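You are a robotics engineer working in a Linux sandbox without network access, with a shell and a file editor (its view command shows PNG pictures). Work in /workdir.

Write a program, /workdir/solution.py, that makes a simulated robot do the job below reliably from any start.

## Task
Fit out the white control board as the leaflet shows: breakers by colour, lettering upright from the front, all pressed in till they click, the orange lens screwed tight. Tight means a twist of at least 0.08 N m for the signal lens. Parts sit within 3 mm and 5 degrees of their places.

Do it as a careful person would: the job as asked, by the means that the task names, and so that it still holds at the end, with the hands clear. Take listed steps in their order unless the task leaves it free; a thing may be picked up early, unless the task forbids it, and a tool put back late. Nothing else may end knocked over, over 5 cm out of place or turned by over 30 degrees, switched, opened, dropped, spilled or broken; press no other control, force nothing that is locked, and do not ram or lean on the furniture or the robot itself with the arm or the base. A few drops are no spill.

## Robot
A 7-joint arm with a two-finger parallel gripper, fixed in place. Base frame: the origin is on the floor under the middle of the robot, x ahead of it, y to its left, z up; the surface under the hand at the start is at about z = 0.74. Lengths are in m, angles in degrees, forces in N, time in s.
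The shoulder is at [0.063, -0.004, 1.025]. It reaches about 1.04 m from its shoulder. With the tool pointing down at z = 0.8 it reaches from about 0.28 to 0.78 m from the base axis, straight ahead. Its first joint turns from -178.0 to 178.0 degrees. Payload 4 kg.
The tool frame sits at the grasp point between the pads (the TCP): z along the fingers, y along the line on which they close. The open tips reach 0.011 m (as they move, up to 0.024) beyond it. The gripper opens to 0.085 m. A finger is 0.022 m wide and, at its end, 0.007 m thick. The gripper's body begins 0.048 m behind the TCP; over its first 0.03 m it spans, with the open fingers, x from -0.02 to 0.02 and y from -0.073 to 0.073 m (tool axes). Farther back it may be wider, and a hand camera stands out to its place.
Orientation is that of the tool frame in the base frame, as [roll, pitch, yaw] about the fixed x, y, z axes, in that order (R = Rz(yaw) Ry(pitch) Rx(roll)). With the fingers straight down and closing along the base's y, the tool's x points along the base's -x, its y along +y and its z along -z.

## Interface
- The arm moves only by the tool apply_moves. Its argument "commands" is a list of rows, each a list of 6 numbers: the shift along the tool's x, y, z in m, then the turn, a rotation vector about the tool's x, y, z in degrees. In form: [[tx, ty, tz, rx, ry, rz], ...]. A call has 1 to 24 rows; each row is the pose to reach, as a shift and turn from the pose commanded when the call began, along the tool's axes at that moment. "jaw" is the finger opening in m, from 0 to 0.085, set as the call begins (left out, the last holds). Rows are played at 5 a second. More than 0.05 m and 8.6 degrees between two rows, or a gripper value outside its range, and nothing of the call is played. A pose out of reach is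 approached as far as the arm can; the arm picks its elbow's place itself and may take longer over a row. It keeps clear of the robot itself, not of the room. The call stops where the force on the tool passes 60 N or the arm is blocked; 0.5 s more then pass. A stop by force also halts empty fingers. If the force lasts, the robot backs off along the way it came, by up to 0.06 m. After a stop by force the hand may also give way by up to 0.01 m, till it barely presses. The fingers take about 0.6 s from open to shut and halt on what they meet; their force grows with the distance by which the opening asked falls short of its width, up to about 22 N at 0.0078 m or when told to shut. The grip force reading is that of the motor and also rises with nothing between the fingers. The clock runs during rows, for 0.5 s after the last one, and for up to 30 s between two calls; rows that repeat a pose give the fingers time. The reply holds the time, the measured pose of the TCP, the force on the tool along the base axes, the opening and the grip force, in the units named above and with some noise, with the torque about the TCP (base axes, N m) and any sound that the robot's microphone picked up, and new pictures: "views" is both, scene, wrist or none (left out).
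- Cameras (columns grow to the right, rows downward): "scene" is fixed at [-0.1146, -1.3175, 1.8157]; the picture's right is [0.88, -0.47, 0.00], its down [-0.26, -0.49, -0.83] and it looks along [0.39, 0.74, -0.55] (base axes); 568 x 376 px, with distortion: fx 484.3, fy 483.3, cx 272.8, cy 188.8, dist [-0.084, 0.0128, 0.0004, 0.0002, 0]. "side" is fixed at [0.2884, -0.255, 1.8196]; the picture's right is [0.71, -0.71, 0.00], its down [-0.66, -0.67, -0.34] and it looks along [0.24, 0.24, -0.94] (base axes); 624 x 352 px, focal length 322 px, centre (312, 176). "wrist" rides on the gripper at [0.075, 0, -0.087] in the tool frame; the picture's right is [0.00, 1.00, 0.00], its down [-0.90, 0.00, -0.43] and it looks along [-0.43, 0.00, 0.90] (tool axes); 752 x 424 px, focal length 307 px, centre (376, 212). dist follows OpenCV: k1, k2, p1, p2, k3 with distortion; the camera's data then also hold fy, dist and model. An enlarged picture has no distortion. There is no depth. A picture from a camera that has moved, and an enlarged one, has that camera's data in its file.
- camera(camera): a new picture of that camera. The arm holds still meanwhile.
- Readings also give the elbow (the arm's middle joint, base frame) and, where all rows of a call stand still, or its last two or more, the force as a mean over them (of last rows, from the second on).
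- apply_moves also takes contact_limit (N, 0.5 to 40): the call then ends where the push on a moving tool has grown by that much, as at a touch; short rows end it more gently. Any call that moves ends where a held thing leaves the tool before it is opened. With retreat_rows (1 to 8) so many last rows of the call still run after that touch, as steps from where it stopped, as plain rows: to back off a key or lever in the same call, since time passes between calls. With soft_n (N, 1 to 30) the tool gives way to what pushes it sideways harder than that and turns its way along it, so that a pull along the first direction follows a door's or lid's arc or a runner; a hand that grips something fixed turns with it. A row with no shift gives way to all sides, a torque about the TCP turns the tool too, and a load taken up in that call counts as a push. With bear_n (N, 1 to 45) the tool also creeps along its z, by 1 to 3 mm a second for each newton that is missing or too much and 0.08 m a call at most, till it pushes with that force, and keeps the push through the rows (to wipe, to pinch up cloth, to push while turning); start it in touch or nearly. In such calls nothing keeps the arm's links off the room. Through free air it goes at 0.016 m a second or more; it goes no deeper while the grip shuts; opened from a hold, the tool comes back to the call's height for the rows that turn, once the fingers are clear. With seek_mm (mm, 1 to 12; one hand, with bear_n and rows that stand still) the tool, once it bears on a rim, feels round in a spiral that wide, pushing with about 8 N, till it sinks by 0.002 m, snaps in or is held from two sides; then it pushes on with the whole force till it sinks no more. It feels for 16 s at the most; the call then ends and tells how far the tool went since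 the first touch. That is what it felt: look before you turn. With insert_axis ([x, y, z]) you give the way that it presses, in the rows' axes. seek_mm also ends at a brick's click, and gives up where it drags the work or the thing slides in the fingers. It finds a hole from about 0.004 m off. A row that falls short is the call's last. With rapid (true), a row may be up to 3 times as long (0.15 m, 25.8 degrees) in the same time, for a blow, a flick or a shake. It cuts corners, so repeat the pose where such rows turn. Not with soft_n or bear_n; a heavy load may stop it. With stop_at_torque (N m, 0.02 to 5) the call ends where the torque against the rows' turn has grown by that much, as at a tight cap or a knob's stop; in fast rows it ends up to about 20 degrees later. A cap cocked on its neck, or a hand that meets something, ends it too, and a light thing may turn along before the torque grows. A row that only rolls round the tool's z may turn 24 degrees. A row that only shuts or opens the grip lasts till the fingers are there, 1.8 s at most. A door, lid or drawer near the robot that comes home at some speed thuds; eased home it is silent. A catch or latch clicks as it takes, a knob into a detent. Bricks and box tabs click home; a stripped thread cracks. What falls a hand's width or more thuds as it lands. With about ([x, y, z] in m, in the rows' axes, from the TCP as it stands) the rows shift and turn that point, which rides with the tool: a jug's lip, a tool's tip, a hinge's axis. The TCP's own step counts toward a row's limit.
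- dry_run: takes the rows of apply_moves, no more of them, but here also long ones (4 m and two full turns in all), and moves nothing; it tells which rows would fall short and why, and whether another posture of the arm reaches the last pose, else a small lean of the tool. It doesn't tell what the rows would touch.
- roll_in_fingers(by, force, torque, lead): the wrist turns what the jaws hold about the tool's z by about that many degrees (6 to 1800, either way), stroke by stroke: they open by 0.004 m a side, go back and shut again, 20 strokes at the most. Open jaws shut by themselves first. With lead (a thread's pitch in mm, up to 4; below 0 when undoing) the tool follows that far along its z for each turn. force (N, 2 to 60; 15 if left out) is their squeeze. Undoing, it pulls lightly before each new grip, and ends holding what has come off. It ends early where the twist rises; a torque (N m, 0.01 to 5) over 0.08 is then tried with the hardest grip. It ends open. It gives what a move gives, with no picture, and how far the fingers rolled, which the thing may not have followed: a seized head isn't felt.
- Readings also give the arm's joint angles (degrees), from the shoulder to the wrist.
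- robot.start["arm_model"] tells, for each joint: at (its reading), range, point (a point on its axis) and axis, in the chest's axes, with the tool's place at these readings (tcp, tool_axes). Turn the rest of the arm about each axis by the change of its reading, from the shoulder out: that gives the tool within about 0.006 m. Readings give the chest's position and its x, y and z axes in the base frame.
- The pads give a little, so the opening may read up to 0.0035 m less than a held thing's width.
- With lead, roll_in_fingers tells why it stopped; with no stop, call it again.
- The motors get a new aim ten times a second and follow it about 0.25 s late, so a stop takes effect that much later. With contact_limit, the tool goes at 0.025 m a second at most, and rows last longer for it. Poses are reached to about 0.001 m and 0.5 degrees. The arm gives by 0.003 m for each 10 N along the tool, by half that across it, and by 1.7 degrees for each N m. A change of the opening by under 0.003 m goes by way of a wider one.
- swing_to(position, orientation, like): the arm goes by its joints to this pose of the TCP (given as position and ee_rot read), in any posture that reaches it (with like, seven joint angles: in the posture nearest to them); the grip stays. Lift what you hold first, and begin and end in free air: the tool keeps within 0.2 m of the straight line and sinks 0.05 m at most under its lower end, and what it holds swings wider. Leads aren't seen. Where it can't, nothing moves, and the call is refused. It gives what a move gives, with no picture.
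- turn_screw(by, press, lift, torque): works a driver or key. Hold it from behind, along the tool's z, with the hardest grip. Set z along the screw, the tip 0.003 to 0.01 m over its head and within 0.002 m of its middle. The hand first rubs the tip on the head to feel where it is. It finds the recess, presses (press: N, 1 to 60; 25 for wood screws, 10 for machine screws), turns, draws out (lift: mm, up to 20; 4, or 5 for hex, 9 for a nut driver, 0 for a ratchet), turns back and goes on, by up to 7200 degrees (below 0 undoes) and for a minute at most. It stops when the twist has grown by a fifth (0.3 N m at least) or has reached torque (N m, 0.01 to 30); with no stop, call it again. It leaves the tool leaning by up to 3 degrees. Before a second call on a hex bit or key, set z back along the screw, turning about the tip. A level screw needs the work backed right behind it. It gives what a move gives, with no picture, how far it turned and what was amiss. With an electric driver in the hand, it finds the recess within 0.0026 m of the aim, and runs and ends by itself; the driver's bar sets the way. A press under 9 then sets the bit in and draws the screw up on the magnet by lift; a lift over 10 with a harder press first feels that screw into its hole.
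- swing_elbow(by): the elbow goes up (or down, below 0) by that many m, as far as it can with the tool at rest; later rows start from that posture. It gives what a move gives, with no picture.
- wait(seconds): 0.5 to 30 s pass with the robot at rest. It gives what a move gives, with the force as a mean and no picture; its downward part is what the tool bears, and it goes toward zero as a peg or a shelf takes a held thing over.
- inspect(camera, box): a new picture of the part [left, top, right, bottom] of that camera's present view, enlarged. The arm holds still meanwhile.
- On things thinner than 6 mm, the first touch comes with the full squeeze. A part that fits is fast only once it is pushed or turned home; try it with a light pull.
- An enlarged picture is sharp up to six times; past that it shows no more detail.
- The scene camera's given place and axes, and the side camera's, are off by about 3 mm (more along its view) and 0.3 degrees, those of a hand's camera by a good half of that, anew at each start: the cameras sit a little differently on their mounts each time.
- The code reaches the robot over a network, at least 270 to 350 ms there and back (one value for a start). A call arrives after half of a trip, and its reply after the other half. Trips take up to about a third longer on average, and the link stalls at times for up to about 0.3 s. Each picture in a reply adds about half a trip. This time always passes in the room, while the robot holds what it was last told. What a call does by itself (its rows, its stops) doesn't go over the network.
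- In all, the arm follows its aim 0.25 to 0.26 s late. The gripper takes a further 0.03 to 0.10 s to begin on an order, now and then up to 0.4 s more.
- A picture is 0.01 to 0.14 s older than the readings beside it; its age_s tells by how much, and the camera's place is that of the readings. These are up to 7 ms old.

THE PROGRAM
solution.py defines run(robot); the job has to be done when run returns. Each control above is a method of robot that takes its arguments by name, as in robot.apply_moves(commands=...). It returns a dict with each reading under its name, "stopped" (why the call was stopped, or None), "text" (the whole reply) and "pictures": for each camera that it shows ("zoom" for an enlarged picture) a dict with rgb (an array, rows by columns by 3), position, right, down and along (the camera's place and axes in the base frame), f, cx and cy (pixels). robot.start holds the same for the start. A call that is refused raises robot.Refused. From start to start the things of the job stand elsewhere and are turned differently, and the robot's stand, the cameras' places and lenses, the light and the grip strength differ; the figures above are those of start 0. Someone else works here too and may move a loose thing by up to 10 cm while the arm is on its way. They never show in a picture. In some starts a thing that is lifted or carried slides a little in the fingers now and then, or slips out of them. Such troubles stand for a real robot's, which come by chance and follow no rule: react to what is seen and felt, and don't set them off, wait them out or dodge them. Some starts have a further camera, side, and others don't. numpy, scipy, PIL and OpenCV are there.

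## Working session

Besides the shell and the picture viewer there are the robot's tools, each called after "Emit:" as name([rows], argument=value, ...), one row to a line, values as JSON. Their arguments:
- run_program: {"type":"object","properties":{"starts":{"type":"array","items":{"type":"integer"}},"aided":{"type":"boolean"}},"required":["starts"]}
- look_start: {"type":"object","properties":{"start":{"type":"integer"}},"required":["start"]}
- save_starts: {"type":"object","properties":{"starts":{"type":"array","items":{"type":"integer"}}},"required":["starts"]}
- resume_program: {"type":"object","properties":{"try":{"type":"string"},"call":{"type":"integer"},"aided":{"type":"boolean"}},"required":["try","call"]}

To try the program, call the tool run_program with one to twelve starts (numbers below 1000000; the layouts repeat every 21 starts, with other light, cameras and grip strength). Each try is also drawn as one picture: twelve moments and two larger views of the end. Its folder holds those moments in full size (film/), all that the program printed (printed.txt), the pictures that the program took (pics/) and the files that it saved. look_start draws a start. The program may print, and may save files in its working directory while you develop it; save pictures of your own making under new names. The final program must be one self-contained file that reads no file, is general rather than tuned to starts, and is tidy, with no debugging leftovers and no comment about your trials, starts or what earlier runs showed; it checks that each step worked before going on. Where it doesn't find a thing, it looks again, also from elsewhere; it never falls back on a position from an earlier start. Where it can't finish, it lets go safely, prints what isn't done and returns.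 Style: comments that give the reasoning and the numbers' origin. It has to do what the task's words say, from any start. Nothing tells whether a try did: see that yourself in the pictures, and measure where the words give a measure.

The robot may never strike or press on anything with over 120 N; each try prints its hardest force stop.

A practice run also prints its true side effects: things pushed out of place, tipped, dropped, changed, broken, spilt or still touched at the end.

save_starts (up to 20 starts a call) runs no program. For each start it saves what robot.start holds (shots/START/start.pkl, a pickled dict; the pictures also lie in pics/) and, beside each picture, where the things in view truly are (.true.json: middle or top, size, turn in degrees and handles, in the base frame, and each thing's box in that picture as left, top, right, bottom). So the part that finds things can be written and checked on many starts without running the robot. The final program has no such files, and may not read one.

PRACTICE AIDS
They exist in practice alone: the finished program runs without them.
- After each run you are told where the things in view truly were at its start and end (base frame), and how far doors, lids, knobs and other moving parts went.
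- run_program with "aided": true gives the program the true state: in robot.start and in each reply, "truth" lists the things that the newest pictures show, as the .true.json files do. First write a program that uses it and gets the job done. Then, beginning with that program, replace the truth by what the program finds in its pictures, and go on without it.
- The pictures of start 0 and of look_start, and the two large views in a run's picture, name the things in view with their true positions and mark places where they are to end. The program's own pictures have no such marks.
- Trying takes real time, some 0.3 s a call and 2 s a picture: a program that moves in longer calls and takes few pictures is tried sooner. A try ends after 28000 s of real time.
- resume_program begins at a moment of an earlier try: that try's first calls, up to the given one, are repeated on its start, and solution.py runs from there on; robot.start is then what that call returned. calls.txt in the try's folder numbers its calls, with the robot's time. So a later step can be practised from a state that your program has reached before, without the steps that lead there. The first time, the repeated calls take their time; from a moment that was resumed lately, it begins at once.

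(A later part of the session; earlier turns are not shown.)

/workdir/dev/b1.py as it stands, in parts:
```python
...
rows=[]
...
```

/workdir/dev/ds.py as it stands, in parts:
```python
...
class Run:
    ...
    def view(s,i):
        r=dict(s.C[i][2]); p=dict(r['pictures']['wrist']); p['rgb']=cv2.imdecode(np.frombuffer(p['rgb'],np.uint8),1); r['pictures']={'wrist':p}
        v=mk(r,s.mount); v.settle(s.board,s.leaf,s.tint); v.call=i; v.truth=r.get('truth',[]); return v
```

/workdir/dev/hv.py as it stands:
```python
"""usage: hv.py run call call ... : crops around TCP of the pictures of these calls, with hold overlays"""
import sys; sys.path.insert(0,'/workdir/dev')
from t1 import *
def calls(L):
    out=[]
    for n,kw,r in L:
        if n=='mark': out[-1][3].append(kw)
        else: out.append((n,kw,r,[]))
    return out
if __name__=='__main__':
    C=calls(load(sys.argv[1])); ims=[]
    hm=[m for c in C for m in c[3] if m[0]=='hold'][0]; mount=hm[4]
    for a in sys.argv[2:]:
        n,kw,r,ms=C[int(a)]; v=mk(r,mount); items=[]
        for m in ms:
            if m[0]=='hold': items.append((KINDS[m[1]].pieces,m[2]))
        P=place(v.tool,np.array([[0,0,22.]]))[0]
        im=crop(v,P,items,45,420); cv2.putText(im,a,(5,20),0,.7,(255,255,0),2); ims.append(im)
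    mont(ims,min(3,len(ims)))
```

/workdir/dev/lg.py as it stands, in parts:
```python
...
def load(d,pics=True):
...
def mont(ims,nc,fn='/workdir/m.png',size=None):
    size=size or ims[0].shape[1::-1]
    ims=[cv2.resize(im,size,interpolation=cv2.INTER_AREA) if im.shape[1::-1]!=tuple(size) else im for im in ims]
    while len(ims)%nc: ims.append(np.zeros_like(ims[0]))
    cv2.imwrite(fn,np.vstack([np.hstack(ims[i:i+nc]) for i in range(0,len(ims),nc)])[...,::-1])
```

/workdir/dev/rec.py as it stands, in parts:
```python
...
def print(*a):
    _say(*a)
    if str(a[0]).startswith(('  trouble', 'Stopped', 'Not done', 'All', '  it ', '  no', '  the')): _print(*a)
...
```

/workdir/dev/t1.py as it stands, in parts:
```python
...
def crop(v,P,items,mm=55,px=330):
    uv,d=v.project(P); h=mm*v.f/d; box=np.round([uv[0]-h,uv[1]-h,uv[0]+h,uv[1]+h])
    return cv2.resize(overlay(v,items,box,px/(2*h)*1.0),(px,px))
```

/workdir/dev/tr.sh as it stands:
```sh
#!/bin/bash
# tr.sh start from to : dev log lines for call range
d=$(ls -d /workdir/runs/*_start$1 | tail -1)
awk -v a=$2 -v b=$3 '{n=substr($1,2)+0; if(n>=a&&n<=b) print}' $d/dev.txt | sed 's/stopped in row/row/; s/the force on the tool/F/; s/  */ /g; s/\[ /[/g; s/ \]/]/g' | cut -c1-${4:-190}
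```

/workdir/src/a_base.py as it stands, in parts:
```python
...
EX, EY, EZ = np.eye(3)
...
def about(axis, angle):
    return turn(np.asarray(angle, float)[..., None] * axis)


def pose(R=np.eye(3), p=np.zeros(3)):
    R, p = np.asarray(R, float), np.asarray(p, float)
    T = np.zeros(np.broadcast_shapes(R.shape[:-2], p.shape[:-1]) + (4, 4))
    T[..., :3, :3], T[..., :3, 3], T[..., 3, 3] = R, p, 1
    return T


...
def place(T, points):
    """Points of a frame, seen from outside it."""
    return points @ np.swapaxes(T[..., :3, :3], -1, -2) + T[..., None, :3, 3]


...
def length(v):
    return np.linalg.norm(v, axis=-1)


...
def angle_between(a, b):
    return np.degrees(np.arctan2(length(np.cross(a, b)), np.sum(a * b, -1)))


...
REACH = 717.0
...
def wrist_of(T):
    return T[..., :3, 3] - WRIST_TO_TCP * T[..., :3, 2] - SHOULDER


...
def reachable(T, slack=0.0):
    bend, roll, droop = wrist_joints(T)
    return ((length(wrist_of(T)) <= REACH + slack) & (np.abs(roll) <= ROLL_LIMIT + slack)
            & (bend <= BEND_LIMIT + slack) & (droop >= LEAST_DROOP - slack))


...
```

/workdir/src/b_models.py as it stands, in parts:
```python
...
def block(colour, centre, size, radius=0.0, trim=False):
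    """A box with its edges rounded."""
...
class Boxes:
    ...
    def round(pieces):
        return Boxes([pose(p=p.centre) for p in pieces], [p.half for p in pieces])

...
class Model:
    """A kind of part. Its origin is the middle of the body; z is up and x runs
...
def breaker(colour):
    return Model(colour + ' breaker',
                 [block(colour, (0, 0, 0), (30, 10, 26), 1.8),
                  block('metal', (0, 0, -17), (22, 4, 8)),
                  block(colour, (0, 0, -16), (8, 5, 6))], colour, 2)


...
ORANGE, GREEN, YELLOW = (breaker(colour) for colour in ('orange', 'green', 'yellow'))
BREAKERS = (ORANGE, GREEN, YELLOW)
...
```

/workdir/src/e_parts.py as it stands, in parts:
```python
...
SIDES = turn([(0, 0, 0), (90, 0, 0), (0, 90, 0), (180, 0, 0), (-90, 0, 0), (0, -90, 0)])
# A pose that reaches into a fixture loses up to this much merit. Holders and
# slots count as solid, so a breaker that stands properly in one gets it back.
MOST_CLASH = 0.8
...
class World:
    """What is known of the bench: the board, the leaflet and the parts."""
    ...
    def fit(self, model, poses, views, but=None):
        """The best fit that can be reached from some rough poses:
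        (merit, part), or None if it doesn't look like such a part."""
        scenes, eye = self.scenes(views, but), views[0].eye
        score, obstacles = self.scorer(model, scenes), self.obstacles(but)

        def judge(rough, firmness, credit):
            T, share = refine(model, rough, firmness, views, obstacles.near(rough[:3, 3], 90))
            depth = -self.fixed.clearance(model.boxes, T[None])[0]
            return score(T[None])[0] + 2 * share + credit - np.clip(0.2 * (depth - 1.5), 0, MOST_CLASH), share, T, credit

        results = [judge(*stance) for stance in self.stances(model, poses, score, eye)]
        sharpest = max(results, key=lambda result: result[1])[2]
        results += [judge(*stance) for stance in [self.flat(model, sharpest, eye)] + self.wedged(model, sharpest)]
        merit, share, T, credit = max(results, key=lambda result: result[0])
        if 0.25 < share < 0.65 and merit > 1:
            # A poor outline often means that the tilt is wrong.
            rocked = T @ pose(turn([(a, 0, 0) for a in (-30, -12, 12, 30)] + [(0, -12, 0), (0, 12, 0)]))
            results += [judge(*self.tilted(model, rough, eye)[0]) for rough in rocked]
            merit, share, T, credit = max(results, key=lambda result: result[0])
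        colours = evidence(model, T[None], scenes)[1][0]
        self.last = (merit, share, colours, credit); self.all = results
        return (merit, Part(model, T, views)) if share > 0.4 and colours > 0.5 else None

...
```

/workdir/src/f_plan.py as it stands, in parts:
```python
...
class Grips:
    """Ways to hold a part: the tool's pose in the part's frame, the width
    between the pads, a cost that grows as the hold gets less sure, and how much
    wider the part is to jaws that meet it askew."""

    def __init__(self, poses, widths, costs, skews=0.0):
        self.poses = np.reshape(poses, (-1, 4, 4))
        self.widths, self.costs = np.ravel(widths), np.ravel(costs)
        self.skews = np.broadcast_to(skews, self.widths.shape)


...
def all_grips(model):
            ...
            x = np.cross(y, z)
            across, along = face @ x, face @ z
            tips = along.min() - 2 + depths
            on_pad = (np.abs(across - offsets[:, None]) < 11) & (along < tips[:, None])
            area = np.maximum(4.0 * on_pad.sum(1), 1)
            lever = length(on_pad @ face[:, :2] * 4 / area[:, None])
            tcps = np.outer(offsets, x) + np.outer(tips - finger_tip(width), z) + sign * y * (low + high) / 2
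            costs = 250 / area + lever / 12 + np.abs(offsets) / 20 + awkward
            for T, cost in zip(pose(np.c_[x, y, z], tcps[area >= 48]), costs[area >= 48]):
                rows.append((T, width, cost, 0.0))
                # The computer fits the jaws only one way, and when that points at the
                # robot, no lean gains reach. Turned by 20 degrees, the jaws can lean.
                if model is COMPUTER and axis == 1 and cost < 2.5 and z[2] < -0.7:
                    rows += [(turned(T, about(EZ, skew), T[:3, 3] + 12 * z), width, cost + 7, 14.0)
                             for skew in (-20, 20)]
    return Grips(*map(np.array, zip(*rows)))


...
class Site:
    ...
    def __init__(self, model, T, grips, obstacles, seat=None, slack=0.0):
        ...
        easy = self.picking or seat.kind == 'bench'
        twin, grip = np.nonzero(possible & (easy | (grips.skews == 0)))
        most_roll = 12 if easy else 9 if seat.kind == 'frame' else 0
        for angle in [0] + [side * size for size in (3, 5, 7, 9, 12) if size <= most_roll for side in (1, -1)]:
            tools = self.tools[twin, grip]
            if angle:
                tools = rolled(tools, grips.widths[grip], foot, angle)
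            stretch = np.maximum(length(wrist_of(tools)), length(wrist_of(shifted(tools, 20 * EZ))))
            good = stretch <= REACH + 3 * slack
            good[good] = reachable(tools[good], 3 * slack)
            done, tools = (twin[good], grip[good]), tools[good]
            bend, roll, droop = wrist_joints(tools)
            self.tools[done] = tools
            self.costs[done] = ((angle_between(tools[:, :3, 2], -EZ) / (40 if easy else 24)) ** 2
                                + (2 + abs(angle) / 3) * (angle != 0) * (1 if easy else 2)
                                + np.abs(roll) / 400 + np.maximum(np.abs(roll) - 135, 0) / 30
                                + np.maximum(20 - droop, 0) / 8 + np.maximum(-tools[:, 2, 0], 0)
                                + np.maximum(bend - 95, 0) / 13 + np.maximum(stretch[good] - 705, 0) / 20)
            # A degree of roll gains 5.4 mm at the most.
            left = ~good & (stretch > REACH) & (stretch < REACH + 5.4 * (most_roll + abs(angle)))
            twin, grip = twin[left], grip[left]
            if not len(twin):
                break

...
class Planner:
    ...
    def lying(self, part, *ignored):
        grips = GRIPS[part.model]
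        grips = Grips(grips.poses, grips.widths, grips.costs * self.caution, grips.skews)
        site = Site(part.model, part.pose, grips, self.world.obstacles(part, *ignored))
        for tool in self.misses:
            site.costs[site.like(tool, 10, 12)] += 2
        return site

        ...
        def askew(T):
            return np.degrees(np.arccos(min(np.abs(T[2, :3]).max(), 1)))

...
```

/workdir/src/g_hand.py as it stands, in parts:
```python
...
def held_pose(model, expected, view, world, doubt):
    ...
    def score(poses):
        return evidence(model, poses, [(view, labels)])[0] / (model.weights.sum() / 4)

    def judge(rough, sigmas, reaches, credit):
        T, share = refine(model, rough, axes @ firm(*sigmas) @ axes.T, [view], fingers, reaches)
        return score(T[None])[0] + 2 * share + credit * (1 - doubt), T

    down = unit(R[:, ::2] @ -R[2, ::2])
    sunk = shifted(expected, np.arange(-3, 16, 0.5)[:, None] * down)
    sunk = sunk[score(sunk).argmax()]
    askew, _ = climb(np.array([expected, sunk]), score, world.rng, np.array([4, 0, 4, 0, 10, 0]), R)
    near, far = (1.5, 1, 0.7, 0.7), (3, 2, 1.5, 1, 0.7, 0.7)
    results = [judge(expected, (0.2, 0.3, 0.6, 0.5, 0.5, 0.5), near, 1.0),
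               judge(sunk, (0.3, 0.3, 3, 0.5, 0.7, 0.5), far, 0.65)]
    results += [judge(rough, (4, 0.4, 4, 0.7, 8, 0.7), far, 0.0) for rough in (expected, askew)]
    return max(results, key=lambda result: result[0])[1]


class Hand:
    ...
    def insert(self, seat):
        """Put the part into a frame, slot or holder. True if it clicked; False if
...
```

```bash
cd /workdir/dev; bash tr.sh 55 8 45 200 | grep -v "found" | head -30; echo; bash tr.sh 56 8 40 200 | grep -v found | head -20; sed -n 10,22p ../runs/015_start55/calls.txt | cut -c1-260; cat pv.py; cat ds.py
```

```text
[11 70] the arm unwound [20. 15. -7. 75. 2. 90. -4.]
[12 74] refit computer True [0.2 0.3 -0.1 0. 0. 0.] 3 [3.41, 0.63, 0.94, 0.25] at [188. 297.3 3.9] tilt 0
[12 74] computer for the frame at (126, 122)
[18 85] trouble: the fingers shut to 44 mm, not 56
[20 91] agree computer -1.30 
[20 91] refit computer True [11. 1.8 -1.7 -1.8 15.6 -2.8] 1 [2.82, 0.8, 0.93, 0.0] at [199. 299.1 2.2] tilt 16
[21 96] refit computer True [-0. 0.3 -0.6 0.7 -0.4 0.2] 2 [2.37, 0.7, 0.93, 0.0] at [199. 299.3 1.6] tilt 15
[21 96] trouble: no grip reaches it
[23 102] refit computer True [-0. -0. 0.1 -0.1 -0. 0.] 3 [2.87, 0.84, 0.93, 0.0] at [199. 299.3 1.7] tilt 15
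[24 106] refit computer True [-0.1 0.1 0. 0.9 0.1 0.2] 3 [2.44, 0.71, 0.93, 0.0] at [198.8 299.4 1.7] tilt 15
[30 127] trouble: no grip reaches it
[32 135] refit computer True [0.1 -0.1 -0. -0.9 0.2 -0.1] 3 [2.87, 0.83, 0.93, 0.0] at [198.9 299.3 1.7] tilt 16
[33 140] refit computer True [-0. 0. -0. 0.6 0.2 0.1] 3 [2.42, 0.69, 0.93, 0.0] at [198.9 299.3 1.6] tilt 16
[33 140] trouble: no grip reaches it
[35 145] refit computer True [0.1 0. 0.2 -0.8 -0.1 -0.1] 3 [2.82, 0.8, 0.93, 0.0] at [199. 299.3 1.8] tilt 16
[36 150] refit computer True [0. 0.1 0.3 1.3 -0. 0.2] 3 [2.33, 0.67, 0.93, 0.0] at [199. 299.4 2.1] tilt 16
[36 150] trouble: no grip reaches it
[38 157] refit computer True [-0. -0.1 -0. -0.6 -0.3 -0.1] 3 [2.72, 0.72, 0.92, 0.0] at [199. 299.3 2.1] tilt 15
[39 161] refit computer True [0. 0.1 -0.2 0.8 0.3 0.1] 3 [2.47, 0.71, 0.93, 0.0] at [199. 299.4 1.9] tilt 16
[45 182] trouble: no grip reaches it

[9 63] refit computer True [-0.1 -0. 0.3 -1.4 -1. -0.1] 3 [2.26, 0.36, 0.94, 0.25] at [27.1 409.2 2.5] tilt 15
[9 63] computer for the frame at (126, 122)
[15 74] trouble: the fingers shut to 45 mm, not 56
[17 79] agree computer 0.78 
[17 79] agree computer 0.85 
[17 79] refit computer True [3.3 0.3 -1.1 2.2 2.3 4.2] 1 [2.36, 0.63, 0.94, 0.0] at [30.3 409.5 1.3] tilt 13
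[18 84] refit computer True [-0. -0. 0.2 -1.1 0.9 0.] 2 [3.49, 0.68, 0.96, 0.0] at [30.3 409.5 1.5] tilt 14
[19 89] refit computer True [-0.1 -0.1 0.5 -1. 0.2 -0.1] 3 [2.9, 0.7, 0.94, 0.0] at [30.2 409.4 2.] tilt 15
[19 89] computer for the frame at (126, 122)
[23 97] picked cost 10.2 w 56/70 lean 34 open 57.8 miss [-0.3 0.2 -0.2 -0. -0.2 0.] F [-0.2 0.7 0.6] j [60. 76. 12. 29. 23. 73. -78.]
[25 104] hold doubt 0.0 [-0.1 0.2 1.1 0.2 0. 0.1] open 56.9 TRUE [-0.8 1.3 2.5] tilt 6/0
[29 110] at [-0.6 0.1 5.2] tilt 0.3 F [-0.9 -0.6 0.6] M [0.0, 0.09, 0.05] [] row 7: F lean 30
[30 124] it was felt in computer []
[30 124] at [-0.4 -0.6 2.8] tilt 1.1 F [-0.8 0.5 6.2] M [0.01, 0.07, 0.03] [] row 3: it sank and bears agai lean 31
[31 128] at [0.7 -0.3 -0.3] tilt 1.5 F [3.4 1.6 -2.7] M [0.08, 0.06, -0.21] ['snap'] row 10: F lean 31
[35 137] refit regulator True [0.3 0.2 -0.2 -0. 0. -0.5] 3 [5.08, 0.88, 1.0, 0.25] at [238.1 -251.9 -9.2] tilt 0
[35 137] regulator for the frame at (126, 32)
[39 145] picked cost 3.5 w 32/46 lean 15 open 32.0 miss [-0. -1. -0.4 -0.3 0.3 0.1] F [0. 0.2 0.2] j [-1. 69. 25. 43. -24. 56. -3.]
[40 149] hold doubt 0.0 [0. 0.2 0.1 -0.1 0. 0.3] open 32.0 TRUE [0.1 -0. 0.4] tilt 0/0
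10 64.5 s apply_moves
11 70.2 s swing_to
12 74.1 s apply_moves
13 77.2 s apply_moves
14 79.1 s apply_moves
15 81.3 s apply_moves
16 82.6 s apply_moves
17 83.9 s apply_moves
18 85.1 s apply_moves
19 86.2 s apply_moves
20 91.1 s apply_moves
21 96.3 s apply_moves
22 98.2 s apply_moves
"""usage: pv.py start:call ... : whole pictures of these calls (or of the last picture before)"""
import sys; sys.path.insert(0,'/workdir/dev')
from hv import *
ims=[]; cache={}
for a in sys.argv[1:]:
    s,c=a.split(':'); c=int(c)
    if s not in cache: cache={s:calls(load(s,False))}
    C=cache[s]
    while not C[c][2].get('pictures'): c-=1
    im=cv2.imdecode(np.frombuffer(C[c][2]['pictures']['wrist']['rgb'],np.uint8),1)[:,76:676].copy()
    cv2.putText(im,'%s:%d'%(s,c),(5,20),0,.7,(255,255,0),2); ims.append(im)
mont(ims,2 if len(ims)<5 else 3,size=(600,424) if len(ims)<7 else (500,353))
"""data set access for full aided runs"""
import sys; sys.path.insert(0,'/workdir/dev')
from hv import *
class Run:
    def __init__(s,name):
        s.C=calls(load(name,False))
        m=[m for c in s.C for m in c[3] if m[0] in('hold','pick')][0]
        s.mount,s.board,s.tint=m[4:7]
        s.pics=[i for i,c in enumerate(s.C) if i and c[2].get('pictures')]
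        s.leaf=Boxes()
        V=[s.view(i) for i in s.pics[:6]]
        s.tint=V[0].settle(s.board,Boxes(),None)
        s.leaf=find_leaflet(V,s.board)
    def view(s,i):
        r=dict(s.C[i][2]); p=dict(r['pictures']['wrist']); p['rgb']=cv2.imdecode(np.frombuffer(p['rgb'],np.uint8),1); r['pictures']={'wrist':p}
        v=mk(r,s.mount); v.settle(s.board,s.leaf,s.tint); v.call=i; v.truth=r.get('truth',[]); return v
```

```bash
cd /workdir/dev; cat hv.py | head -40; cat lg.py; cat > c1.py <<'E'
"""usage: c1.py start a b : pose readings"""
import sys; sys.path.insert(0,'/workdir/dev')
from hv import *
C=calls(load(sys.argv[1],False))
for i in range(int(sys.argv[2]),int(sys.argv[3])+1):
    n,kw,r=C[i][:3]
    R=Rotation.from_euler('xyz',r['ee_rot'],degrees=True).as_matrix()
    T=pose(R,1e3*np.array(r['position']))
    print(i,n[:5],len(kw.get('commands',[])),kw.get('jaw'),T[:3,3].round(1),'y',R[:,1].round(2).tolist(),'z',R[:,2].round(2).tolist(),'o %.1f'%(r['opening']*1e3),r['force'],'w %.0f'%length(wrist_of(T)),(r.get('stopped') or '')[:30])
E
python3 c1.py 55 12 19; python3 c1.py 56 9 16; python3 c1.py 56 19 23; python3 pv.py 55:12 55:20 56:9 56:19
```

```text
"""usage: hv.py run call call ... : crops around TCP of the pictures of these calls, with hold overlays"""
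import sys; sys.path.insert(0,'/workdir/dev')
from t1 import *
def calls(L):
    out=[]
    for n,kw,r in L:
        if n=='mark': out[-1][3].append(kw)
        else: out.append((n,kw,r,[]))
    return out
if __name__=='__main__':
    C=calls(load(sys.argv[1])); ims=[]
    hm=[m for c in C for m in c[3] if m[0]=='hold'][0]; mount=hm[4]
    for a in sys.argv[2:]:
        n,kw,r,ms=C[int(a)]; v=mk(r,mount); items=[]
        for m in ms:
            if m[0]=='hold': items.append((KINDS[m[1]].pieces,m[2]))
        P=place(v.tool,np.array([[0,0,22.]]))[0]
        im=crop(v,P,items,45,420); cv2.putText(im,a,(5,20),0,.7,(255,255,0),2); ims.append(im)
    mont(ims,min(3,len(ims)))
import pickle,cv2,numpy as np,glob
np.set_printoptions(precision=2,suppress=True,linewidth=160)
def load(d,pics=True):
    if not str(d).startswith('/'): d=sorted(glob.glob(f'/workdir/runs/*_start{d}'))[-1] if str(d).isdigit() else '/workdir/runs/'+d
    out=[]
    with open(d+'/log.pkl','rb') as f:
        while True:
            try: n,kw,r=pickle.load(f)
            except EOFError: break
            if pics and r.get('pictures'):
                for v in r['pictures'].values(): v['rgb']=cv2.imdecode(np.frombuffer(v['rgb'],np.uint8),1)
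            out.append((n,kw,r))
    return out
def marked(L,name):
    return [(L[i][1][1:],next(x[2] for x in L[i+1:] if x[2].get('pictures'))) for i in range(len(L)) if L[i][0]=='mark' and L[i][1][0]==name]
def mont(ims,nc,fn='/workdir/m.png',size=None):
    size=size or ims[0].shape[1::-1]
    ims=[cv2.resize(im,size,interpolation=cv2.INTER_AREA) if im.shape[1::-1]!=tuple(size) else im for im in ims]
    while len(ims)%nc: ims.append(np.zeros_like(ims[0]))
    cv2.imwrite(fn,np.vstack([np.hstack(ims[i:i+nc]) for i in range(0,len(ims),nc)])[...,::-1])
12 apply 15 0.085 [743.3 301.5 874.5] y [-0.95, -0.25, -0.21] z [0.2, 0.05, -0.98] o 85.2 [0.6, -0.1, 0.1] w 701 
13 apply 2 0.07 [749.5 302.6 836. ] y [-0.94, -0.26, -0.21] z [0.2, 0.06, -0.98] o 70.2 [0.3, -0.1, 0.7] w 698 
14 apply 5 None [754.8 302.7 814.6] y [-0.95, -0.25, -0.2] z [0.2, 0.05, -0.98] o 70.2 [-0.3, 0.4, 0.1] w 702 
15 apply 7 None [760.9 306.  785.9] y [-0.94, -0.25, -0.21] z [0.2, 0.05, -0.98] o 70.3 [0.2, 0.5, 0.1] w 703 
16 apply 1 0.044 [762.  306.  787.9] y [-0.94, -0.25, -0.21] z [0.21, 0.06, -0.98] o 44.5 [0.7, -1.2, 3.1] w 703 
17 apply 1 0.07 [761.2 305.3 785.8] y [-0.95, -0.25, -0.21] z [0.2, 0.05, -0.98] o 70.4 [-1.0, -0.1, 0.0] w 705 
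18 apply 1 None [756.2 303.3 811.7] y [-0.94, -0.25, -0.21] z [0.2, 0.05, -0.98] o 70.4 [0.2, -0.1, -0.7] w 702 
19 apply 1 None [757.9 301.8 854.7] y [-0.95, -0.25, -0.2] z [0.2, 0.05, -0.98] o 70.4 [0.0, -0.3, -1.4] w 710 
9 apply 18 0.085 [570.2 530.2 870.6] y [-0.36, -0.93, 0.0] z [0.33, -0.13, -0.93] o 85.0 [0.5, 0.4, -0.7] w 713 
10 apply 2 0.07 [580.4 523.7 831.6] y [-0.36, -0.93, 0.02] z [0.34, -0.15, -0.93] o 70.5 [-0.7, -0.7, 0.4] w 712 
11 apply 5 None [587.4 523.  812.8] y [-0.36, -0.93, 0.02] z [0.34, -0.16, -0.93] o 70.5 [-0.2, 0.7, 0.8] w 714 
12 apply 7 None [597.6 516.1 786.1] y [-0.35, -0.93, 0.02] z [0.35, -0.15, -0.93] o 70.5 [0.1, 0.0, 0.8] w 709 
13 apply 1 0.044 [597.9 518.4 791.9] y [-0.35, -0.94, 0.01] z [0.35, -0.14, -0.92] o 45.2 [-0.5, 0.8, 7.0] w 708 
14 apply 1 0.07 [597.8 518.4 791. ] y [-0.35, -0.94, 0.0] z [0.36, -0.14, -0.92] o 70.3 [-0.1, 0.5, 0.0] w 708 
15 apply 1 None [588.7 521.2 809.1] y [-0.36, -0.93, 0.01] z [0.35, -0.15, -0.93] o 70.3 [-1.1, 0.3, 0.1] w 709 
16 apply 1 None [587.1 519.3 852.2] y [-0.36, -0.93, 0.02] z [0.35, -0.15, -0.93] o 70.3 [0.3, 0.9, -1.4] w 714 
19 apply 6 0.085 [551.  543.5 859.1] y [-0.27, -0.96, 0.11] z [0.51, -0.24, -0.83] o 85.1 [0.4, 0.1, -0.9] w 707 
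20 apply 3 0.07 [572.2 534.9 823.3] y [-0.28, -0.95, 0.12] z [0.51, -0.26, -0.82] o 70.5 [-0.4, 0.2, 0.2] w 712 
21 apply 5 None [582.7 530.8 807.3] y [-0.28, -0.95, 0.12] z [0.5, -0.26, -0.83] o 70.5 [0.1, 0.9, 0.4] w 713 
22 apply 7 None [597.  521.9 782.6] y [-0.28, -0.95, 0.13] z [0.5, -0.26, -0.83] o 70.5 [0.4, -0.1, 1.1] w 713 
23 apply 1 0.044 [596.5 522.6 783.6] y [-0.28, -0.95, 0.12] z [0.5, -0.25, -0.83] o 57.8 [-0.3, 1.4, 0.5] w 712 
```

View /workdir/m.png

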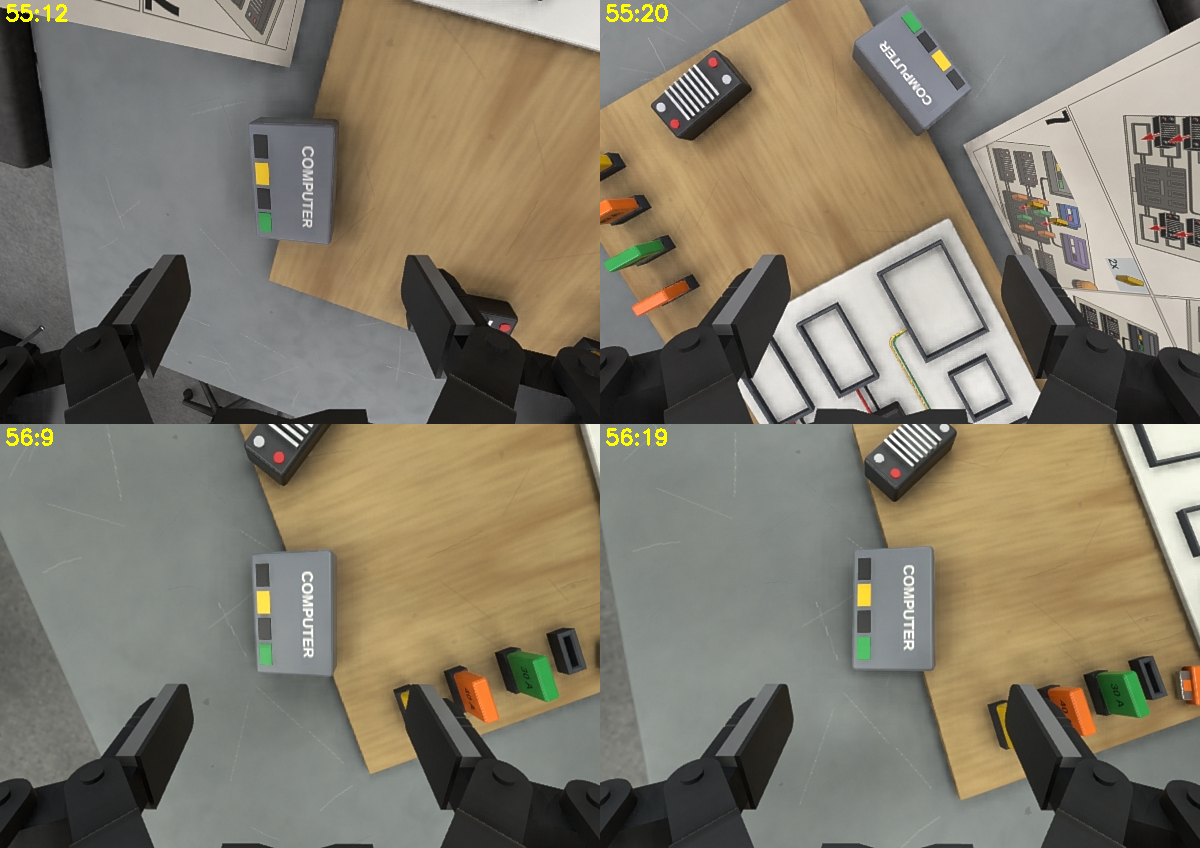

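```bash
cd /workdir/dev; grep -n "tilt \(7[0-9]\|10[0-9]\|11[0-9]\)\b" ../runs/015_start54/dev.txt | head -8 | cut -c1-200; grep -n "tilt 180\|tilt 17" ../runs/015_start54/dev.txt | head -3 | cut -c1-200; cat t1.py | head -40; cat b2.py; cat b1.py; cat b1r.py; cat b1.sh
```

```text
11:[8 27]     found orange breaker [-127.5  338.5  -11.6] tilt 111 2
60:[128 314]     refit orange breaker True [  4.1   3.4   5.  114.  125.2  34.7] 1 [2.36, 0.68, 0.93, 0.0] at [-123.4  341.9   -6.7] tilt 79
67:[142 343]     refit orange breaker True [ -3.1  -3.9  -3.6 -21.1  12.8  78.8] 2 [3.29, 0.53, 0.91, 0.25] at [-126.5  337.9  -10.3] tilt 74
83:[181 418]     refit orange breaker True [-0.1  0.  -0.1 -0.2 -0.9 -0.3] 3 [2.83, 0.67, 0.88, 0.0] at [-126.6  337.9  -10.4] tilt 73
205:[457 1027]     refit orange breaker True [ 0.2 -0.7 -4.8 19.7  0.6  0.4] 1 [3.78, 0.9, 1.0, 0.0] at [-28.2 -67.3  12.2] tilt 70
206:[458 1033]     refit orange breaker True [-0.3  0.3  0.4 -4.  -2.4 -0.4] 2 [2.82, 0.67, 1.0, 0.0] at [-28.5 -67.1  12.7] tilt 74
86:[186 432]     hold doubt 0.0 [-0.  -0.1 -0.2  0.  -0.1 -0. ] open 30.2 TRUE [ 4.6  0.4 -5.7] tilt 180/0
90:[194 444]     hold doubt 0.5 [-0.4  0.  -0.4  0.  -0.1 -0. ] open 30.2 TRUE [ 5.4  0.5 -5.5] tilt 179/0
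100:[217 495]     hold doubt 0.0 [ 0.   0.   0.2 -0.   0.  -0. ] open 10.1 TRUE [-0.  -0.3 -8.2] tilt 180/1
import os,sys,time,glob; sys.path.insert(0,'/workdir/dev')
from lg import *
for f in sorted(glob.glob(os.environ.get('SRC','/workdir/src')+'/[a-h]_*.py')): exec(open(f).read())
def tool(r): return pose(Rotation.from_euler('xyz', r['ee_rot'], degrees=True).as_matrix(), 1000*np.array(r['position']))
def mk(r,mount): return View(r['pictures']['wrist'],tool(r),1000*r['opening'],mount)
def calib(L,show=True):
    r=L[0][2]; p=r['pictures']['wrist']; mount=pose(p=camera_axes(p).T@(1000*(p['position']-r['position'])))
    t=time.time(); hv=mk(marked(L,'high')[0][1],mount); sc,board=spot_board(hv); b0=board; t1=time.time()
    V=[hv]+[mk(r,mount) for _,r in marked(L,'survey')]
    tint=hv.settle(board,Boxes(),None)
    for v in V[1:]: v.settle(board,Boxes(),tint)
    board,mount,sh=calibrate(V,board,mount)
    B=[kw[1:] for n,kw,r in L if n=='mark' and kw[0]=='B'][0]
    if show: print('%.2f'%sc,b0[:2,3]-B,board[:3,3]-[*B,759],'%.2f'%turn_vector(board[:3,:3])[2],(inverse(V[1].tool)@V[1].pose)[:3,3],turn_vector(mount[:3,:3]),'%.2f'%sh,'%.1f %.1f'%(t1-t,time.time()-t1))
    return V,board,mount,tint
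if __name__=='__main__':
    for s in range(21,40): print(s,end=' '); calib(load(s))
def overlay(v,items,box=None,k=3,reach=None):
    box=(0,0,*v.size) if box is None else box
    box=[int(b) for b in box]; pad=cv2.copyMakeBorder(v.rgb,300,300,300,300,0)
    im=cv2.resize(pad[box[1]+300:box[3]+300,box[0]+300:box[2]+300],None,fx=k,fy=k,interpolation=cv2.INTER_CUBIC)
    for pieces,T in items:
        P,N,C=outline(v,pieces,T,2.5); uv=v.project(place(T,P))[0]
        for p in ((uv+.5-box[:2])*k-.5): cv2.circle(im,tuple(np.round(p*8).astype(int)),8,(0,255,255),-1,cv2.LINE_AA,3)
    return im
from lay import layout
def short(n): return n.split()[0][0].upper() if 'breaker' in n else n.split()[-1][:3]
def errs(part,TR):
    m=part.model; mid=place(part.pose,np.array([[0,0,-4. if m in BREAKERS else 2 if m is CONTROLLER else 0]]))[0]
    c=[t for t in TR if short(t['name'])==short(m.name)]
    if not c: return None,np.ones(3)*99,99,99
    t=min(c,key=lambda t:length(mid-np.array(t['centre'])*1e3))
    R=part.pose[:3,:3]; tilt=angle_between(R[:,2],EZ); x=R[:,1] if m in BREAKERS else R[:,0]
    dy=wrap(np.degrees(np.arctan2(x[1],x[0]))-t['yaw']); 
    if len(m.twins)>1: dy=wrap(2*dy)/2
    if m.is_round or t['tilt']>40: dy=0
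    return t,mid-np.array(t['centre'])*1e3,dy,tilt-t['tilt']
def world_of(s,L=None):
    L=L or load(s); V,board,mount,tint=calib(L,False); leaf=find_leaflet(V,board)
    for v in V: v.settle(board,leaf,tint)
"""b2.py start:call:k ... show benchmark cases"""
from ds import *
exec(open('b1.py').read().split('rows=[]')[0].split('import json')[1])
ims=[]; RR={}
for a in sys.argv[1:]:
    s,i,k=a.split(':'); i=int(i); k=int(k); R=RR.get(s) or RR.setdefault(s,Run(s))
    v=R.view(i); W=World(R.board,R.leaf)
    ups={id(t):Part(model_of(t),truth_pose(t),[]) for t in v.truth if t['tilt']==0}
    W.parts=list(ups.values())
    t=sorted(v.truth,key=lambda t:length(np.array(t['centre'])*1e3-place(v.tool,np.array([[0,0,110.]]))[0]))[k]
    c=np.array(t['centre'])*1e3; p=ups.get(id(t)); m=model_of(t)
    res=W.fit(m,rough_pose(t,W,v),[v],p)
    print(a,place(inverse(R.board),c[None])[0],'err',res and errs(res[1],[t])[1],' | '.join('%.2f %.2f t%.0f c%.2f e%.1f'%(a[0],a[1],angle_between(a[2][:3,2],EZ),a[3],length(errs(Part(m,a[2],[]),[t])[1])) for a in W.all))
    im=crop(v,c,[(m.pieces,res[1].pose)] if res else [],32,330); cv2.putText(im,a,(5,20),0,.7,(255,255,0),2); ims.append(im)
mont(ims,4)
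"""single-view benchmark: every loose true part near the camera: fit from a perturbed/rough pose, and agreement"""
from ds import *
import json
def rough_pose(t,W,v):
    m=model_of(t)
    if t['tilt']==0: return truth_pose(t)[None]
    c=np.array(t['centre'])*1e3; rng=np.random.default_rng(1)
    R=about(EZ,rng.uniform(0,360,1500))@about(EX,np.full(1500,t['tilt']))@about(EZ,rng.uniform(0,360,1500))
    return pose(R,c-R@np.array([0,0,(m.top+m.foot)/2]))
rows=[]
for s in sys.argv[1:]:
    R=Run(s)
    for i in R.pics[6:]:
        r=R.C[i][2]
        if r['opening']<0.083: continue
        v=R.view(i); W=World(R.board,R.leaf)
        ups={id(t):Part(model_of(t),truth_pose(t),[]) for t in v.truth if t['tilt']==0}
        W.parts=list(ups.values())
        near=sorted(v.truth,key=lambda t:length(np.array(t['centre'])*1e3-place(v.tool,np.array([[0,0,110.]]))[0]))[:2]
        for k,t in enumerate(near):
            c=np.array(t['centre'])*1e3
            if length(c-v.eye)>300 or not v.shows(v.project(c)[0],25): continue
            p=ups.get(id(t)); m=model_of(t)
            if p and p.model in BREAKERS and p.centre[2]>788 : continue
            ag=W.agreement(p,p.pose,v) if p else None
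            if p and ag is None: continue
            res=W.fit(m,rough_pose(t,W,v),[v],p)
            if res:
                _,e,dy,dt=errs(res[1],[t]); 
            else: e,dy,dt=np.ones(3)*99,99,99
            rows.append((int(s),i,k,short(m.name),t['tilt'],round(float(length(e)),1),round(float(dy),1),round(float(dt),1),[round(float(x),2) for x in W.last],ag and [round(float(x),2) for x in ag]))
json.dump(rows,open('/tmp/b1_%s.json'%sys.argv[1],'w'))
import json,glob,numpy as np,sys
rows=[r for f in sorted(glob.glob('/tmp/b1_*.json')) for r in json.load(open(f))]
bad=[r for r in rows if r[5]>2.2 or abs(r[6])>3 or abs(r[7])>4]
weak=[r for r in rows if r[9] and (r[9][0]<.3 or r[9][1]<.35)]
print(len(rows),'bad',len(bad),'(target %d)'%sum(r[2]==0 for r in bad),'none',sum(r[5]>90 for r in rows),'weak',len(weak))
for n in sorted({r[3] for r in rows}): print(n,'%d/%d/%d'%(sum(r[3]==n for r in bad),sum(r[3]==n for r in weak),sum(r[3]==n for r in rows)),end='  ')
print()
if len(sys.argv)>1:
    for r in bad+[r for r in weak if r not in bad]: print(*r)
cd /workdir/dev; export OMP_NUM_THREADS=1; (python b1.py 42 43 44 45 46 & python b1.py 47 48 49 50; wait); python b1r.py $1
```

```bash
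cd /workdir/dev; bash tr.sh 54 125 186 170 | cut -c1-170 | head -30; cat > z.py <<'E'
"""usage: z.py start x y z half call... : crops round a board point"""
from ds import *
R=Run(sys.argv[1]); P=place(R.board,np.array([[float(a) for a in sys.argv[2:5]]]))[0]; ims=[]
for c in sys.argv[6:]:
    c=int(c)
    while not R.C[c][2].get('pictures'): c-=1
    v=R.view(c); im=crop(v,P,[],float(sys.argv[5]),300); cv2.putText(im,str(c),(5,20),0,.7,(255,255,0),2); ims.append(im)
mont(ims,4)
E
python3 z.py 54 -127 338 -10 35 4 5 128 142 181
```

```text
[128 314] agree orange breaker 0.23 
[128 314] refit orange breaker True [4.1 3.4 5. 114. 125.2 34.7] 1 [2.36, 0.68, 0.93, 0.0] at [-123.4 341.9 -6.7] tilt 79
[128 314] refit speed controller True [-0.4 -0.4 0.7 -0.4 -4.4 1.] 3 [2.36, 0.86, 0.83, 0.0] at [10. 435.9 -2.2] tilt 10
[128 314] speed controller for the frame at (-34, -122)
[132 324] picked cost 2.0 w 34/48 lean 10 open 33.9 miss [-1.9 -0.4 0. 0. -0.4 -0.1] F [-0. -0.2 0.2] j [39. 58. 12. 63. -1. 63. 40.]
[133 329] hold doubt 0.0 [-0.1 0. 0.5 -0.1 0.1 -0.] open 33.9 TRUE [-0.5 -0.1 0.7] tilt 2/0
[139 337] at [0.3 0.3 0.7] tilt 1.0 F [-2.1 0.2 0.3] M [-0.04, -0.48, -0.02] ['snap'] row 7: F lean 1
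[142 343] agree orange breaker 0.34 
[142 343] refit orange breaker True [-3.1 -3.9 -3.6 -21.1 12.8 78.8] 2 [3.29, 0.53, 0.91, 0.25] at [-126.5 337.9 -10.3] tilt 74
[142 343] refit orange breaker True [0.1 -0.2 -0.1 -0. -0. -0.5] 3 [3.54, 1.0, 0.97, 1.25] at [-67.8 235.2 15.] tilt 0
[142 343] orange breaker for the slot at (30, 39)
[146 352] picked cost 1.8 w 10/24 lean 0 open 10.0 miss [1. -0.1 0.1 -0. 0.1 0.3] F [0.3 0.2 0.3] j [26. 41. 22. 103. -22. 40. 7.]
[147 355] hold doubt 0.0 [0. -0. -0. -0. 0. -0.1] open 10.0 TRUE [0.1 0.5 -1.5] tilt 1/0
[150 360] at [0.1 -0.1 -0.3] tilt 0.5 F [-0.4 0.1 1.2] M [-0.06, -0.18, 0.02] ['snap'] row 9: F lean 0
[153 366] refit orange breaker True [-0.1 0.2 -0.1 -0.1 -0. 0.] 3 [3.02, 0.75, 0.97, 1.25] at [-68.1 -234.8 15.1] tilt 0
[153 366] orange breaker for the slot at (30, -39)
[157 374] picked cost 1.8 w 10/24 lean 0 open 10.2 miss [0.1 -0.3 -1.7 -0.3 -0.2 0.3] F [0.3 -0.4 1.1] j [-29. 53. 21. 74. -20. 56. 53.]
[158 377] hold doubt 0.0 [-0. 0. -0.2 -0. -0. -0.] open 10.2 TRUE [-0.7 0.2 -1.] tilt 0/0
[163 384] at [0.3 -0.4 -0.1] tilt 0.2 F [1.6 -0.4 1.1] M [-0.07, 0.07, -0.02] ['snap'] row 8: F lean 0
[166 390] refit orange breaker True [-0. 0.4 -0.1 0.1 0. -0.1] 3 [3.09, 0.8, 0.97, 1.25] at [-68. -314.8 15.3] tilt 0
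[166 390] orange breaker for the slot at (-30, 39)
[170 399] picked cost 1.8 w 10/24 lean 0 open 10.0 miss [0. -0.7 -0.2 -0.3 0.2 0.] F [0.2 -0.9 -0.] j [-37. 59. 20. 59. -19. 64. 56.]
[171 403] hold doubt 0.0 [-0. -0.1 -0.1 0. -0. -0.2] open 10.0 TRUE [-0.8 -0.3 -1.5] tilt 1/0
[177 411] at [0.4 -0.1 -0.2] tilt 0.1 F [0.9 0.2 0.3] M [0.11, -0.12, -0.02] ['snap'] row 8: F lean 0
[181 418] refit orange breaker True [-0.1 0. -0.1 -0.2 -0.9 -0.3] 3 [2.83, 0.67, 0.88, 0.0] at [-126.6 337.9 -10.4] tilt 73
[181 418] orange breaker for the slot at (-30, -39)
[185 426] picked cost 9.5 w 30/44 lean 28 open 30.2 miss [0.6 0.1 -1.4 0.2 -0.1 -0.] F [-0. -0.2 0.1] j [24. 57. 9. 76. -16. 76. -12.]
[186 432] hold doubt 0.0 [-0. -0.1 -0.2 0. -0.1 -0.] open 30.2 TRUE [4.6 0.4 -5.7] tilt 180/0
```

View /workdir/m.png

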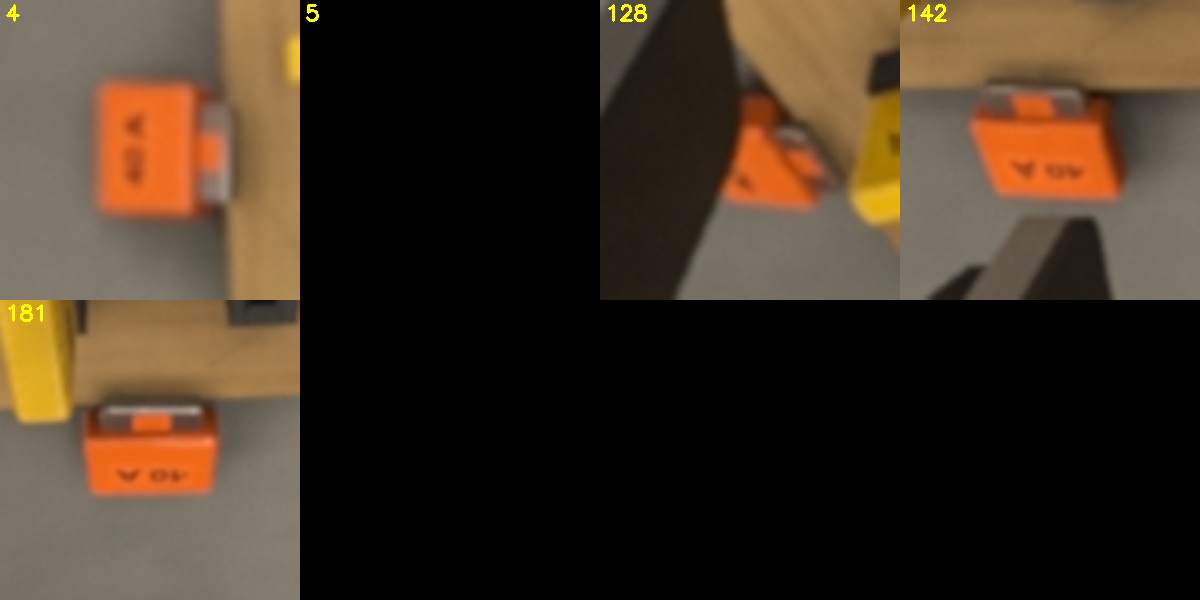

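```bash
cd /workdir; cp -r src dev/src_v15; python3 - <<'E'
import re
def sub(fn,a,b,n=1):
    s=open(fn).read(); assert s.count(a)>=1,(fn,a); open(fn,'w').write(s.replace(a,b) if n==0 else s.replace(a,b,n))
f='src/b_models.py'
sub(f,'''    return Model(colour + ' breaker',
                 [block(colour, (0, 0, 0), (30, 10, 26), 1.8),
                  block('metal', (0, 0, -17), (22, 4, 8)),
                  block(colour, (0, 0, -16), (8, 5, 6))], colour, 2)
''','''    # The blade is as grey as the table, so the tongue on it has to tell top from foot.
    tongue = block(colour, (0, 0, -16), (8, 5, 6))
    tongue.weight = 3
    return Model(colour + ' breaker', [block(colour, (0, 0, 0), (30, 10, 26), 1.8),
                                       block('metal', (0, 0, -17), (22, 4, 8)), tongue], colour, 2)
''')
f='src/e_parts.py'
sub(f,'''# A pose that reaches''','''# A breaker's body is nearly square, so its blade might be on any of the other edges.
BLADE_TURNS = pose(about(EY, [90, 180, 270]))
# A pose that reaches''')
sub(f,'''            return score(T[None])[0] + 2 * share + credit - np.clip(0.2 * (depth - 1.5), 0, MOST_CLASH), share, T, credit
''','''            credit -= np.clip(0.2 * (depth - 1.5), 0, MOST_CLASH)
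            return score(T[None])[0] + 2 * share + credit, share, T, firmness, credit

        def best():
            return max(results, key=lambda result: result[0])
''')
sub(f,'''        merit, share, T, credit = max(results, key=lambda result: result[0])
        if 0.25''','''        merit, share, T, _, _ = best()
        if 0.25''')
sub(f,'''            merit, share, T, credit = max(results, key=lambda result: result[0])
        colours''','''        if model in BREAKERS:
            _, _, T, firmness, credit = best()
            results += [judge(rough, firmness, credit) for rough in T @ BLADE_TURNS]
        merit, share, T, _, credit = best()
        colours''')
f='src/f_plan.py'
sub(f,'''    between the pads, a cost that grows as the hold gets less sure, and how much
    wider the part is to jaws that meet it askew."""

    def __init__(self, poses, widths, costs, skews=0.0):
        self.poses = np.reshape(poses, (-1, 4, 4))
        self.widths, self.costs = np.ravel(widths), np.ravel(costs)
        self.skews = np.broadcast_to(skews, self.widths.shape)
''','''    between the pads, a cost that grows as the hold gets less sure, how much wider
    the part is to jaws that meet it askew, and how far the pads reach over it."""

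    def __init__(self, poses, widths, costs, skews, overlaps=0.0):
        self.poses = np.reshape(poses, (-1, 4, 4))
        self.widths, self.costs, self.skews, self.overlaps = np.broadcast_arrays(
            np.ravel(widths), costs, skews, overlaps)
''')
sub(f,'''            for T, cost in zip(pose(np.c_[x, y, z], tcps[area >= 48]), costs[area >= 48]):
                rows.append((T, width, cost, 0.0))
''','''            overlaps = 2 * (tips - on_pad @ along * 4 / area)
            usable = area >= 48
            for T, cost, overlap in zip(pose(np.c_[x, y, z], tcps[usable]), costs[usable], overlaps[usable]):
                rows.append((T, width, cost, 0.0, overlap))
''')
sub(f,"width, cost + 7, 14.0)","width, cost + 7, 14.0, overlap)")
sub(f,'''            good = stretch <= REACH + 3 * slack
            good[good] = reachable(tools[good], 3 * slack)
            done, tools = (twin[good], grip[good]), tools[good]
''','''            good = stretch <= REACH + 3 * slack
            shallow = np.zeros(len(good))
            if self.picking and angle:
                # The raised finger has to reach well past the part's rounded edge.
                overlap = grips.overlaps[grip] - grips.widths[grip] * np.sin(np.radians(abs(angle)))
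                good &= overlap > 7.5
                shallow = 20 / np.maximum(overlap, 1)
            good[good] = reachable(tools[good], 3 * slack)
            done, tools = (twin[good], grip[good]), tools[good]
''')
sub(f,'''                                + (2 + abs(angle) / 3) * (angle != 0) * (1 if easy else 2)
''','''                                + (2 + abs(angle) / 3) * (angle != 0) * (1 if easy else 2) + shallow[good]
''')
sub(f,"grips.costs * self.caution, grips.skews)","grips.costs * self.caution, grips.skews, grips.overlaps)")
f='src/g_hand.py'
sub(f,'''    return max(results, key=lambda result: result[0])[1]
''','''    if doubt and model in BREAKERS:
        results.append(judge(expected @ BLADE_TURNS[1], (1, 0.3, 1, 0.5, 2, 0.5), far, 0.8))
    return max(results, key=lambda result: result[0])[1]
''')
sub('dev/b1.py',"ag and [round(float(x),2) for x in ag]","ag and round(float(ag),2)")
sub('dev/b1r.py',"(r[9][0]<.3 or r[9][1]<.35)","r[9]<1")
sub('dev/b2.py',"a[3],length","a[4],length")
E
cd dev; cat > f1.py <<'E'
from ds import *
R=Run('54'); W=World(R.board,R.leaf)
V={c:R.view(c) for c in (4,128,142,181)}
T0=R.board@pose(about(EZ,90)@about(EX,73),(-126.6,337.9,-10.4))
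for cs in ((128,),(142,),(181,),(142,128),(181,142,128)):
  for flip in (0,1):
    res=W.fit(ORANGE,(T0@pose(about(EY,180*flip)))[None],[V[c] for c in cs])
    print(cs,res and angle_between(res[1].pose[:3,2],EZ).round(),' | '.join('%.2f %.2f t%.0f'%(a[0],a[1],angle_between(a[2][:3,2],EZ)) for a in sorted(W.all,key=lambda a:-a[0])[:5]))
E
python3 f1.py; time bash b1.sh; cat t14.py; cat both.sh
```

```text
(128,) 75.0 2.45 0.72 t75 | 2.33 0.66 t72 | 2.15 0.50 t90 | 2.13 0.61 t86 | 1.88 0.50 t105
(128,) 70.0 2.34 0.70 t70 | 2.26 0.67 t83 | 1.81 0.47 t112 | 1.80 0.47 t105 | 1.75 0.45 t107
(142,) 71.0 3.18 0.64 t71 | 3.15 0.60 t109 | 3.13 0.60 t73 | 3.11 0.49 t90 | 3.10 0.62 t74
(142,) 111.0 3.17 0.60 t111 | 3.13 0.61 t112 | 3.10 0.60 t72 | 3.06 0.61 t105 | 3.05 0.57 t112
(181,) 111.0 3.12 0.79 t111 | 2.83 0.66 t67 | 2.77 0.64 t67 | 2.52 0.62 t89 | 2.50 0.60 t90
(181,) 105.0 3.00 0.76 t105 | 2.97 0.76 t105 | 2.79 0.64 t68 | 2.53 0.60 t90 | 2.26 0.52 t90
(142, 128) 74.0 2.77 0.65 t74 | 2.70 0.64 t75 | 2.70 0.61 t73 | 2.70 0.62 t73 | 2.69 0.61 t73
(142, 128) 74.0 2.72 0.64 t74 | 2.71 0.62 t72 | 2.69 0.64 t75 | 2.68 0.61 t73 | 2.40 0.51 t70
(181, 142, 128) 106.0 2.59 0.60 t106 | 2.56 0.57 t73 | 2.54 0.54 t110 | 2.52 0.56 t73 | 2.50 0.55 t74
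(181, 142, 128) 106.0 2.64 0.63 t106 | 2.56 0.57 t73 | 2.53 0.58 t105 | 2.48 0.53 t112 | 2.47 0.50 t109
345 bad 21 (target 10) none 2 weak 1
G 10/0/75  O 7/0/57  Y 0/0/74  com 0/0/8  con 3/1/49  len 0/0/28  rad 1/0/14  reg 0/0/40  
from t1 import *
import os,pickle
def cached(s):
    f=f'/tmp/w{s}.pkl'
    if not os.path.exists(f):
        W,V,mount,tint,L=world_of(s); TR=layout(s%21)
        for m in KINDS: W.search(m,V)
        for t,v in closeviews(L,W,mount,tint):
            p=min(W.parts,key=lambda p:length(p.centre-np.array(t['centre'])*1e3)); r=W.fit(p.model,p.pose[None],[v]+p.views[:2],p)
            if r: p.pose=r[1].pose
        pickle.dump((W.board,W.leaflet.poses,W.leaflet.halves,[(KINDS.index(p.model),p.pose) for p in W.parts]),open(f,'wb'))
    b,lp,lh,P=pickle.load(open(f,'rb')); W=World(b,Boxes(lp,lh)); W.parts=[Part(KINDS[k],T,[]) for k,T in P]
    return W
if __name__=='__main__':
  for s in map(int,sys.argv[1:]):
    W=cached(s); P=Planner(W); t0=time.time(); print(s,s%21,end=': ')
    for seat in SEATS:
        for k in range(4):
            t=time.time()
            try: m=P.next_move(seat)
            except Trouble as e: print('FAIL',seat,end=' | '); break
            site=P.arriving(m.seat,m.part,grips=Grips(m.grip,m.width,0)); site.check([0]); tw=site.costs[:,0].argmin()
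            if m.cost>5 or m.seat is not seat: print('%s%s c%.1f w%.0f/%.0f lean %.0f>%.0f%s (%.1fs)'%(short(m.part.model.name),'' if m.seat is seat else '->'+m.seat.kind,m.cost,m.width,m.opening,angle_between(m.tool[:3,2],-EZ),angle_between(site.tools[tw,0][:3,2],-EZ),' g%.1f'%GRIPS[m.part.model].costs[np.abs(GRIPS[m.part.model].poses-m.grip).sum((1,2)).argmin()],time.time()-t),end=' | ')
            m.part.pose=W.board@m.seat.pose; m.part.stops+=1
            if m.seat is seat: m.part.seat=seat; break
    print('total %.1f'%(time.time()-t0))
(OMP_NUM_THREADS=1 python3 $1 21 22 23 24 25 26 27 28 29 > /tmp/a.txt 2>&1 &  OMP_NUM_THREADS=1 python3 $1 30 31 32 33 34 36 37 38 39 > /tmp/b.txt 2>&1; wait); cat /tmp/a.txt /tmp/b.txt
real	0m51.296s
user	1m31.801s
sys	0m0.897s
```

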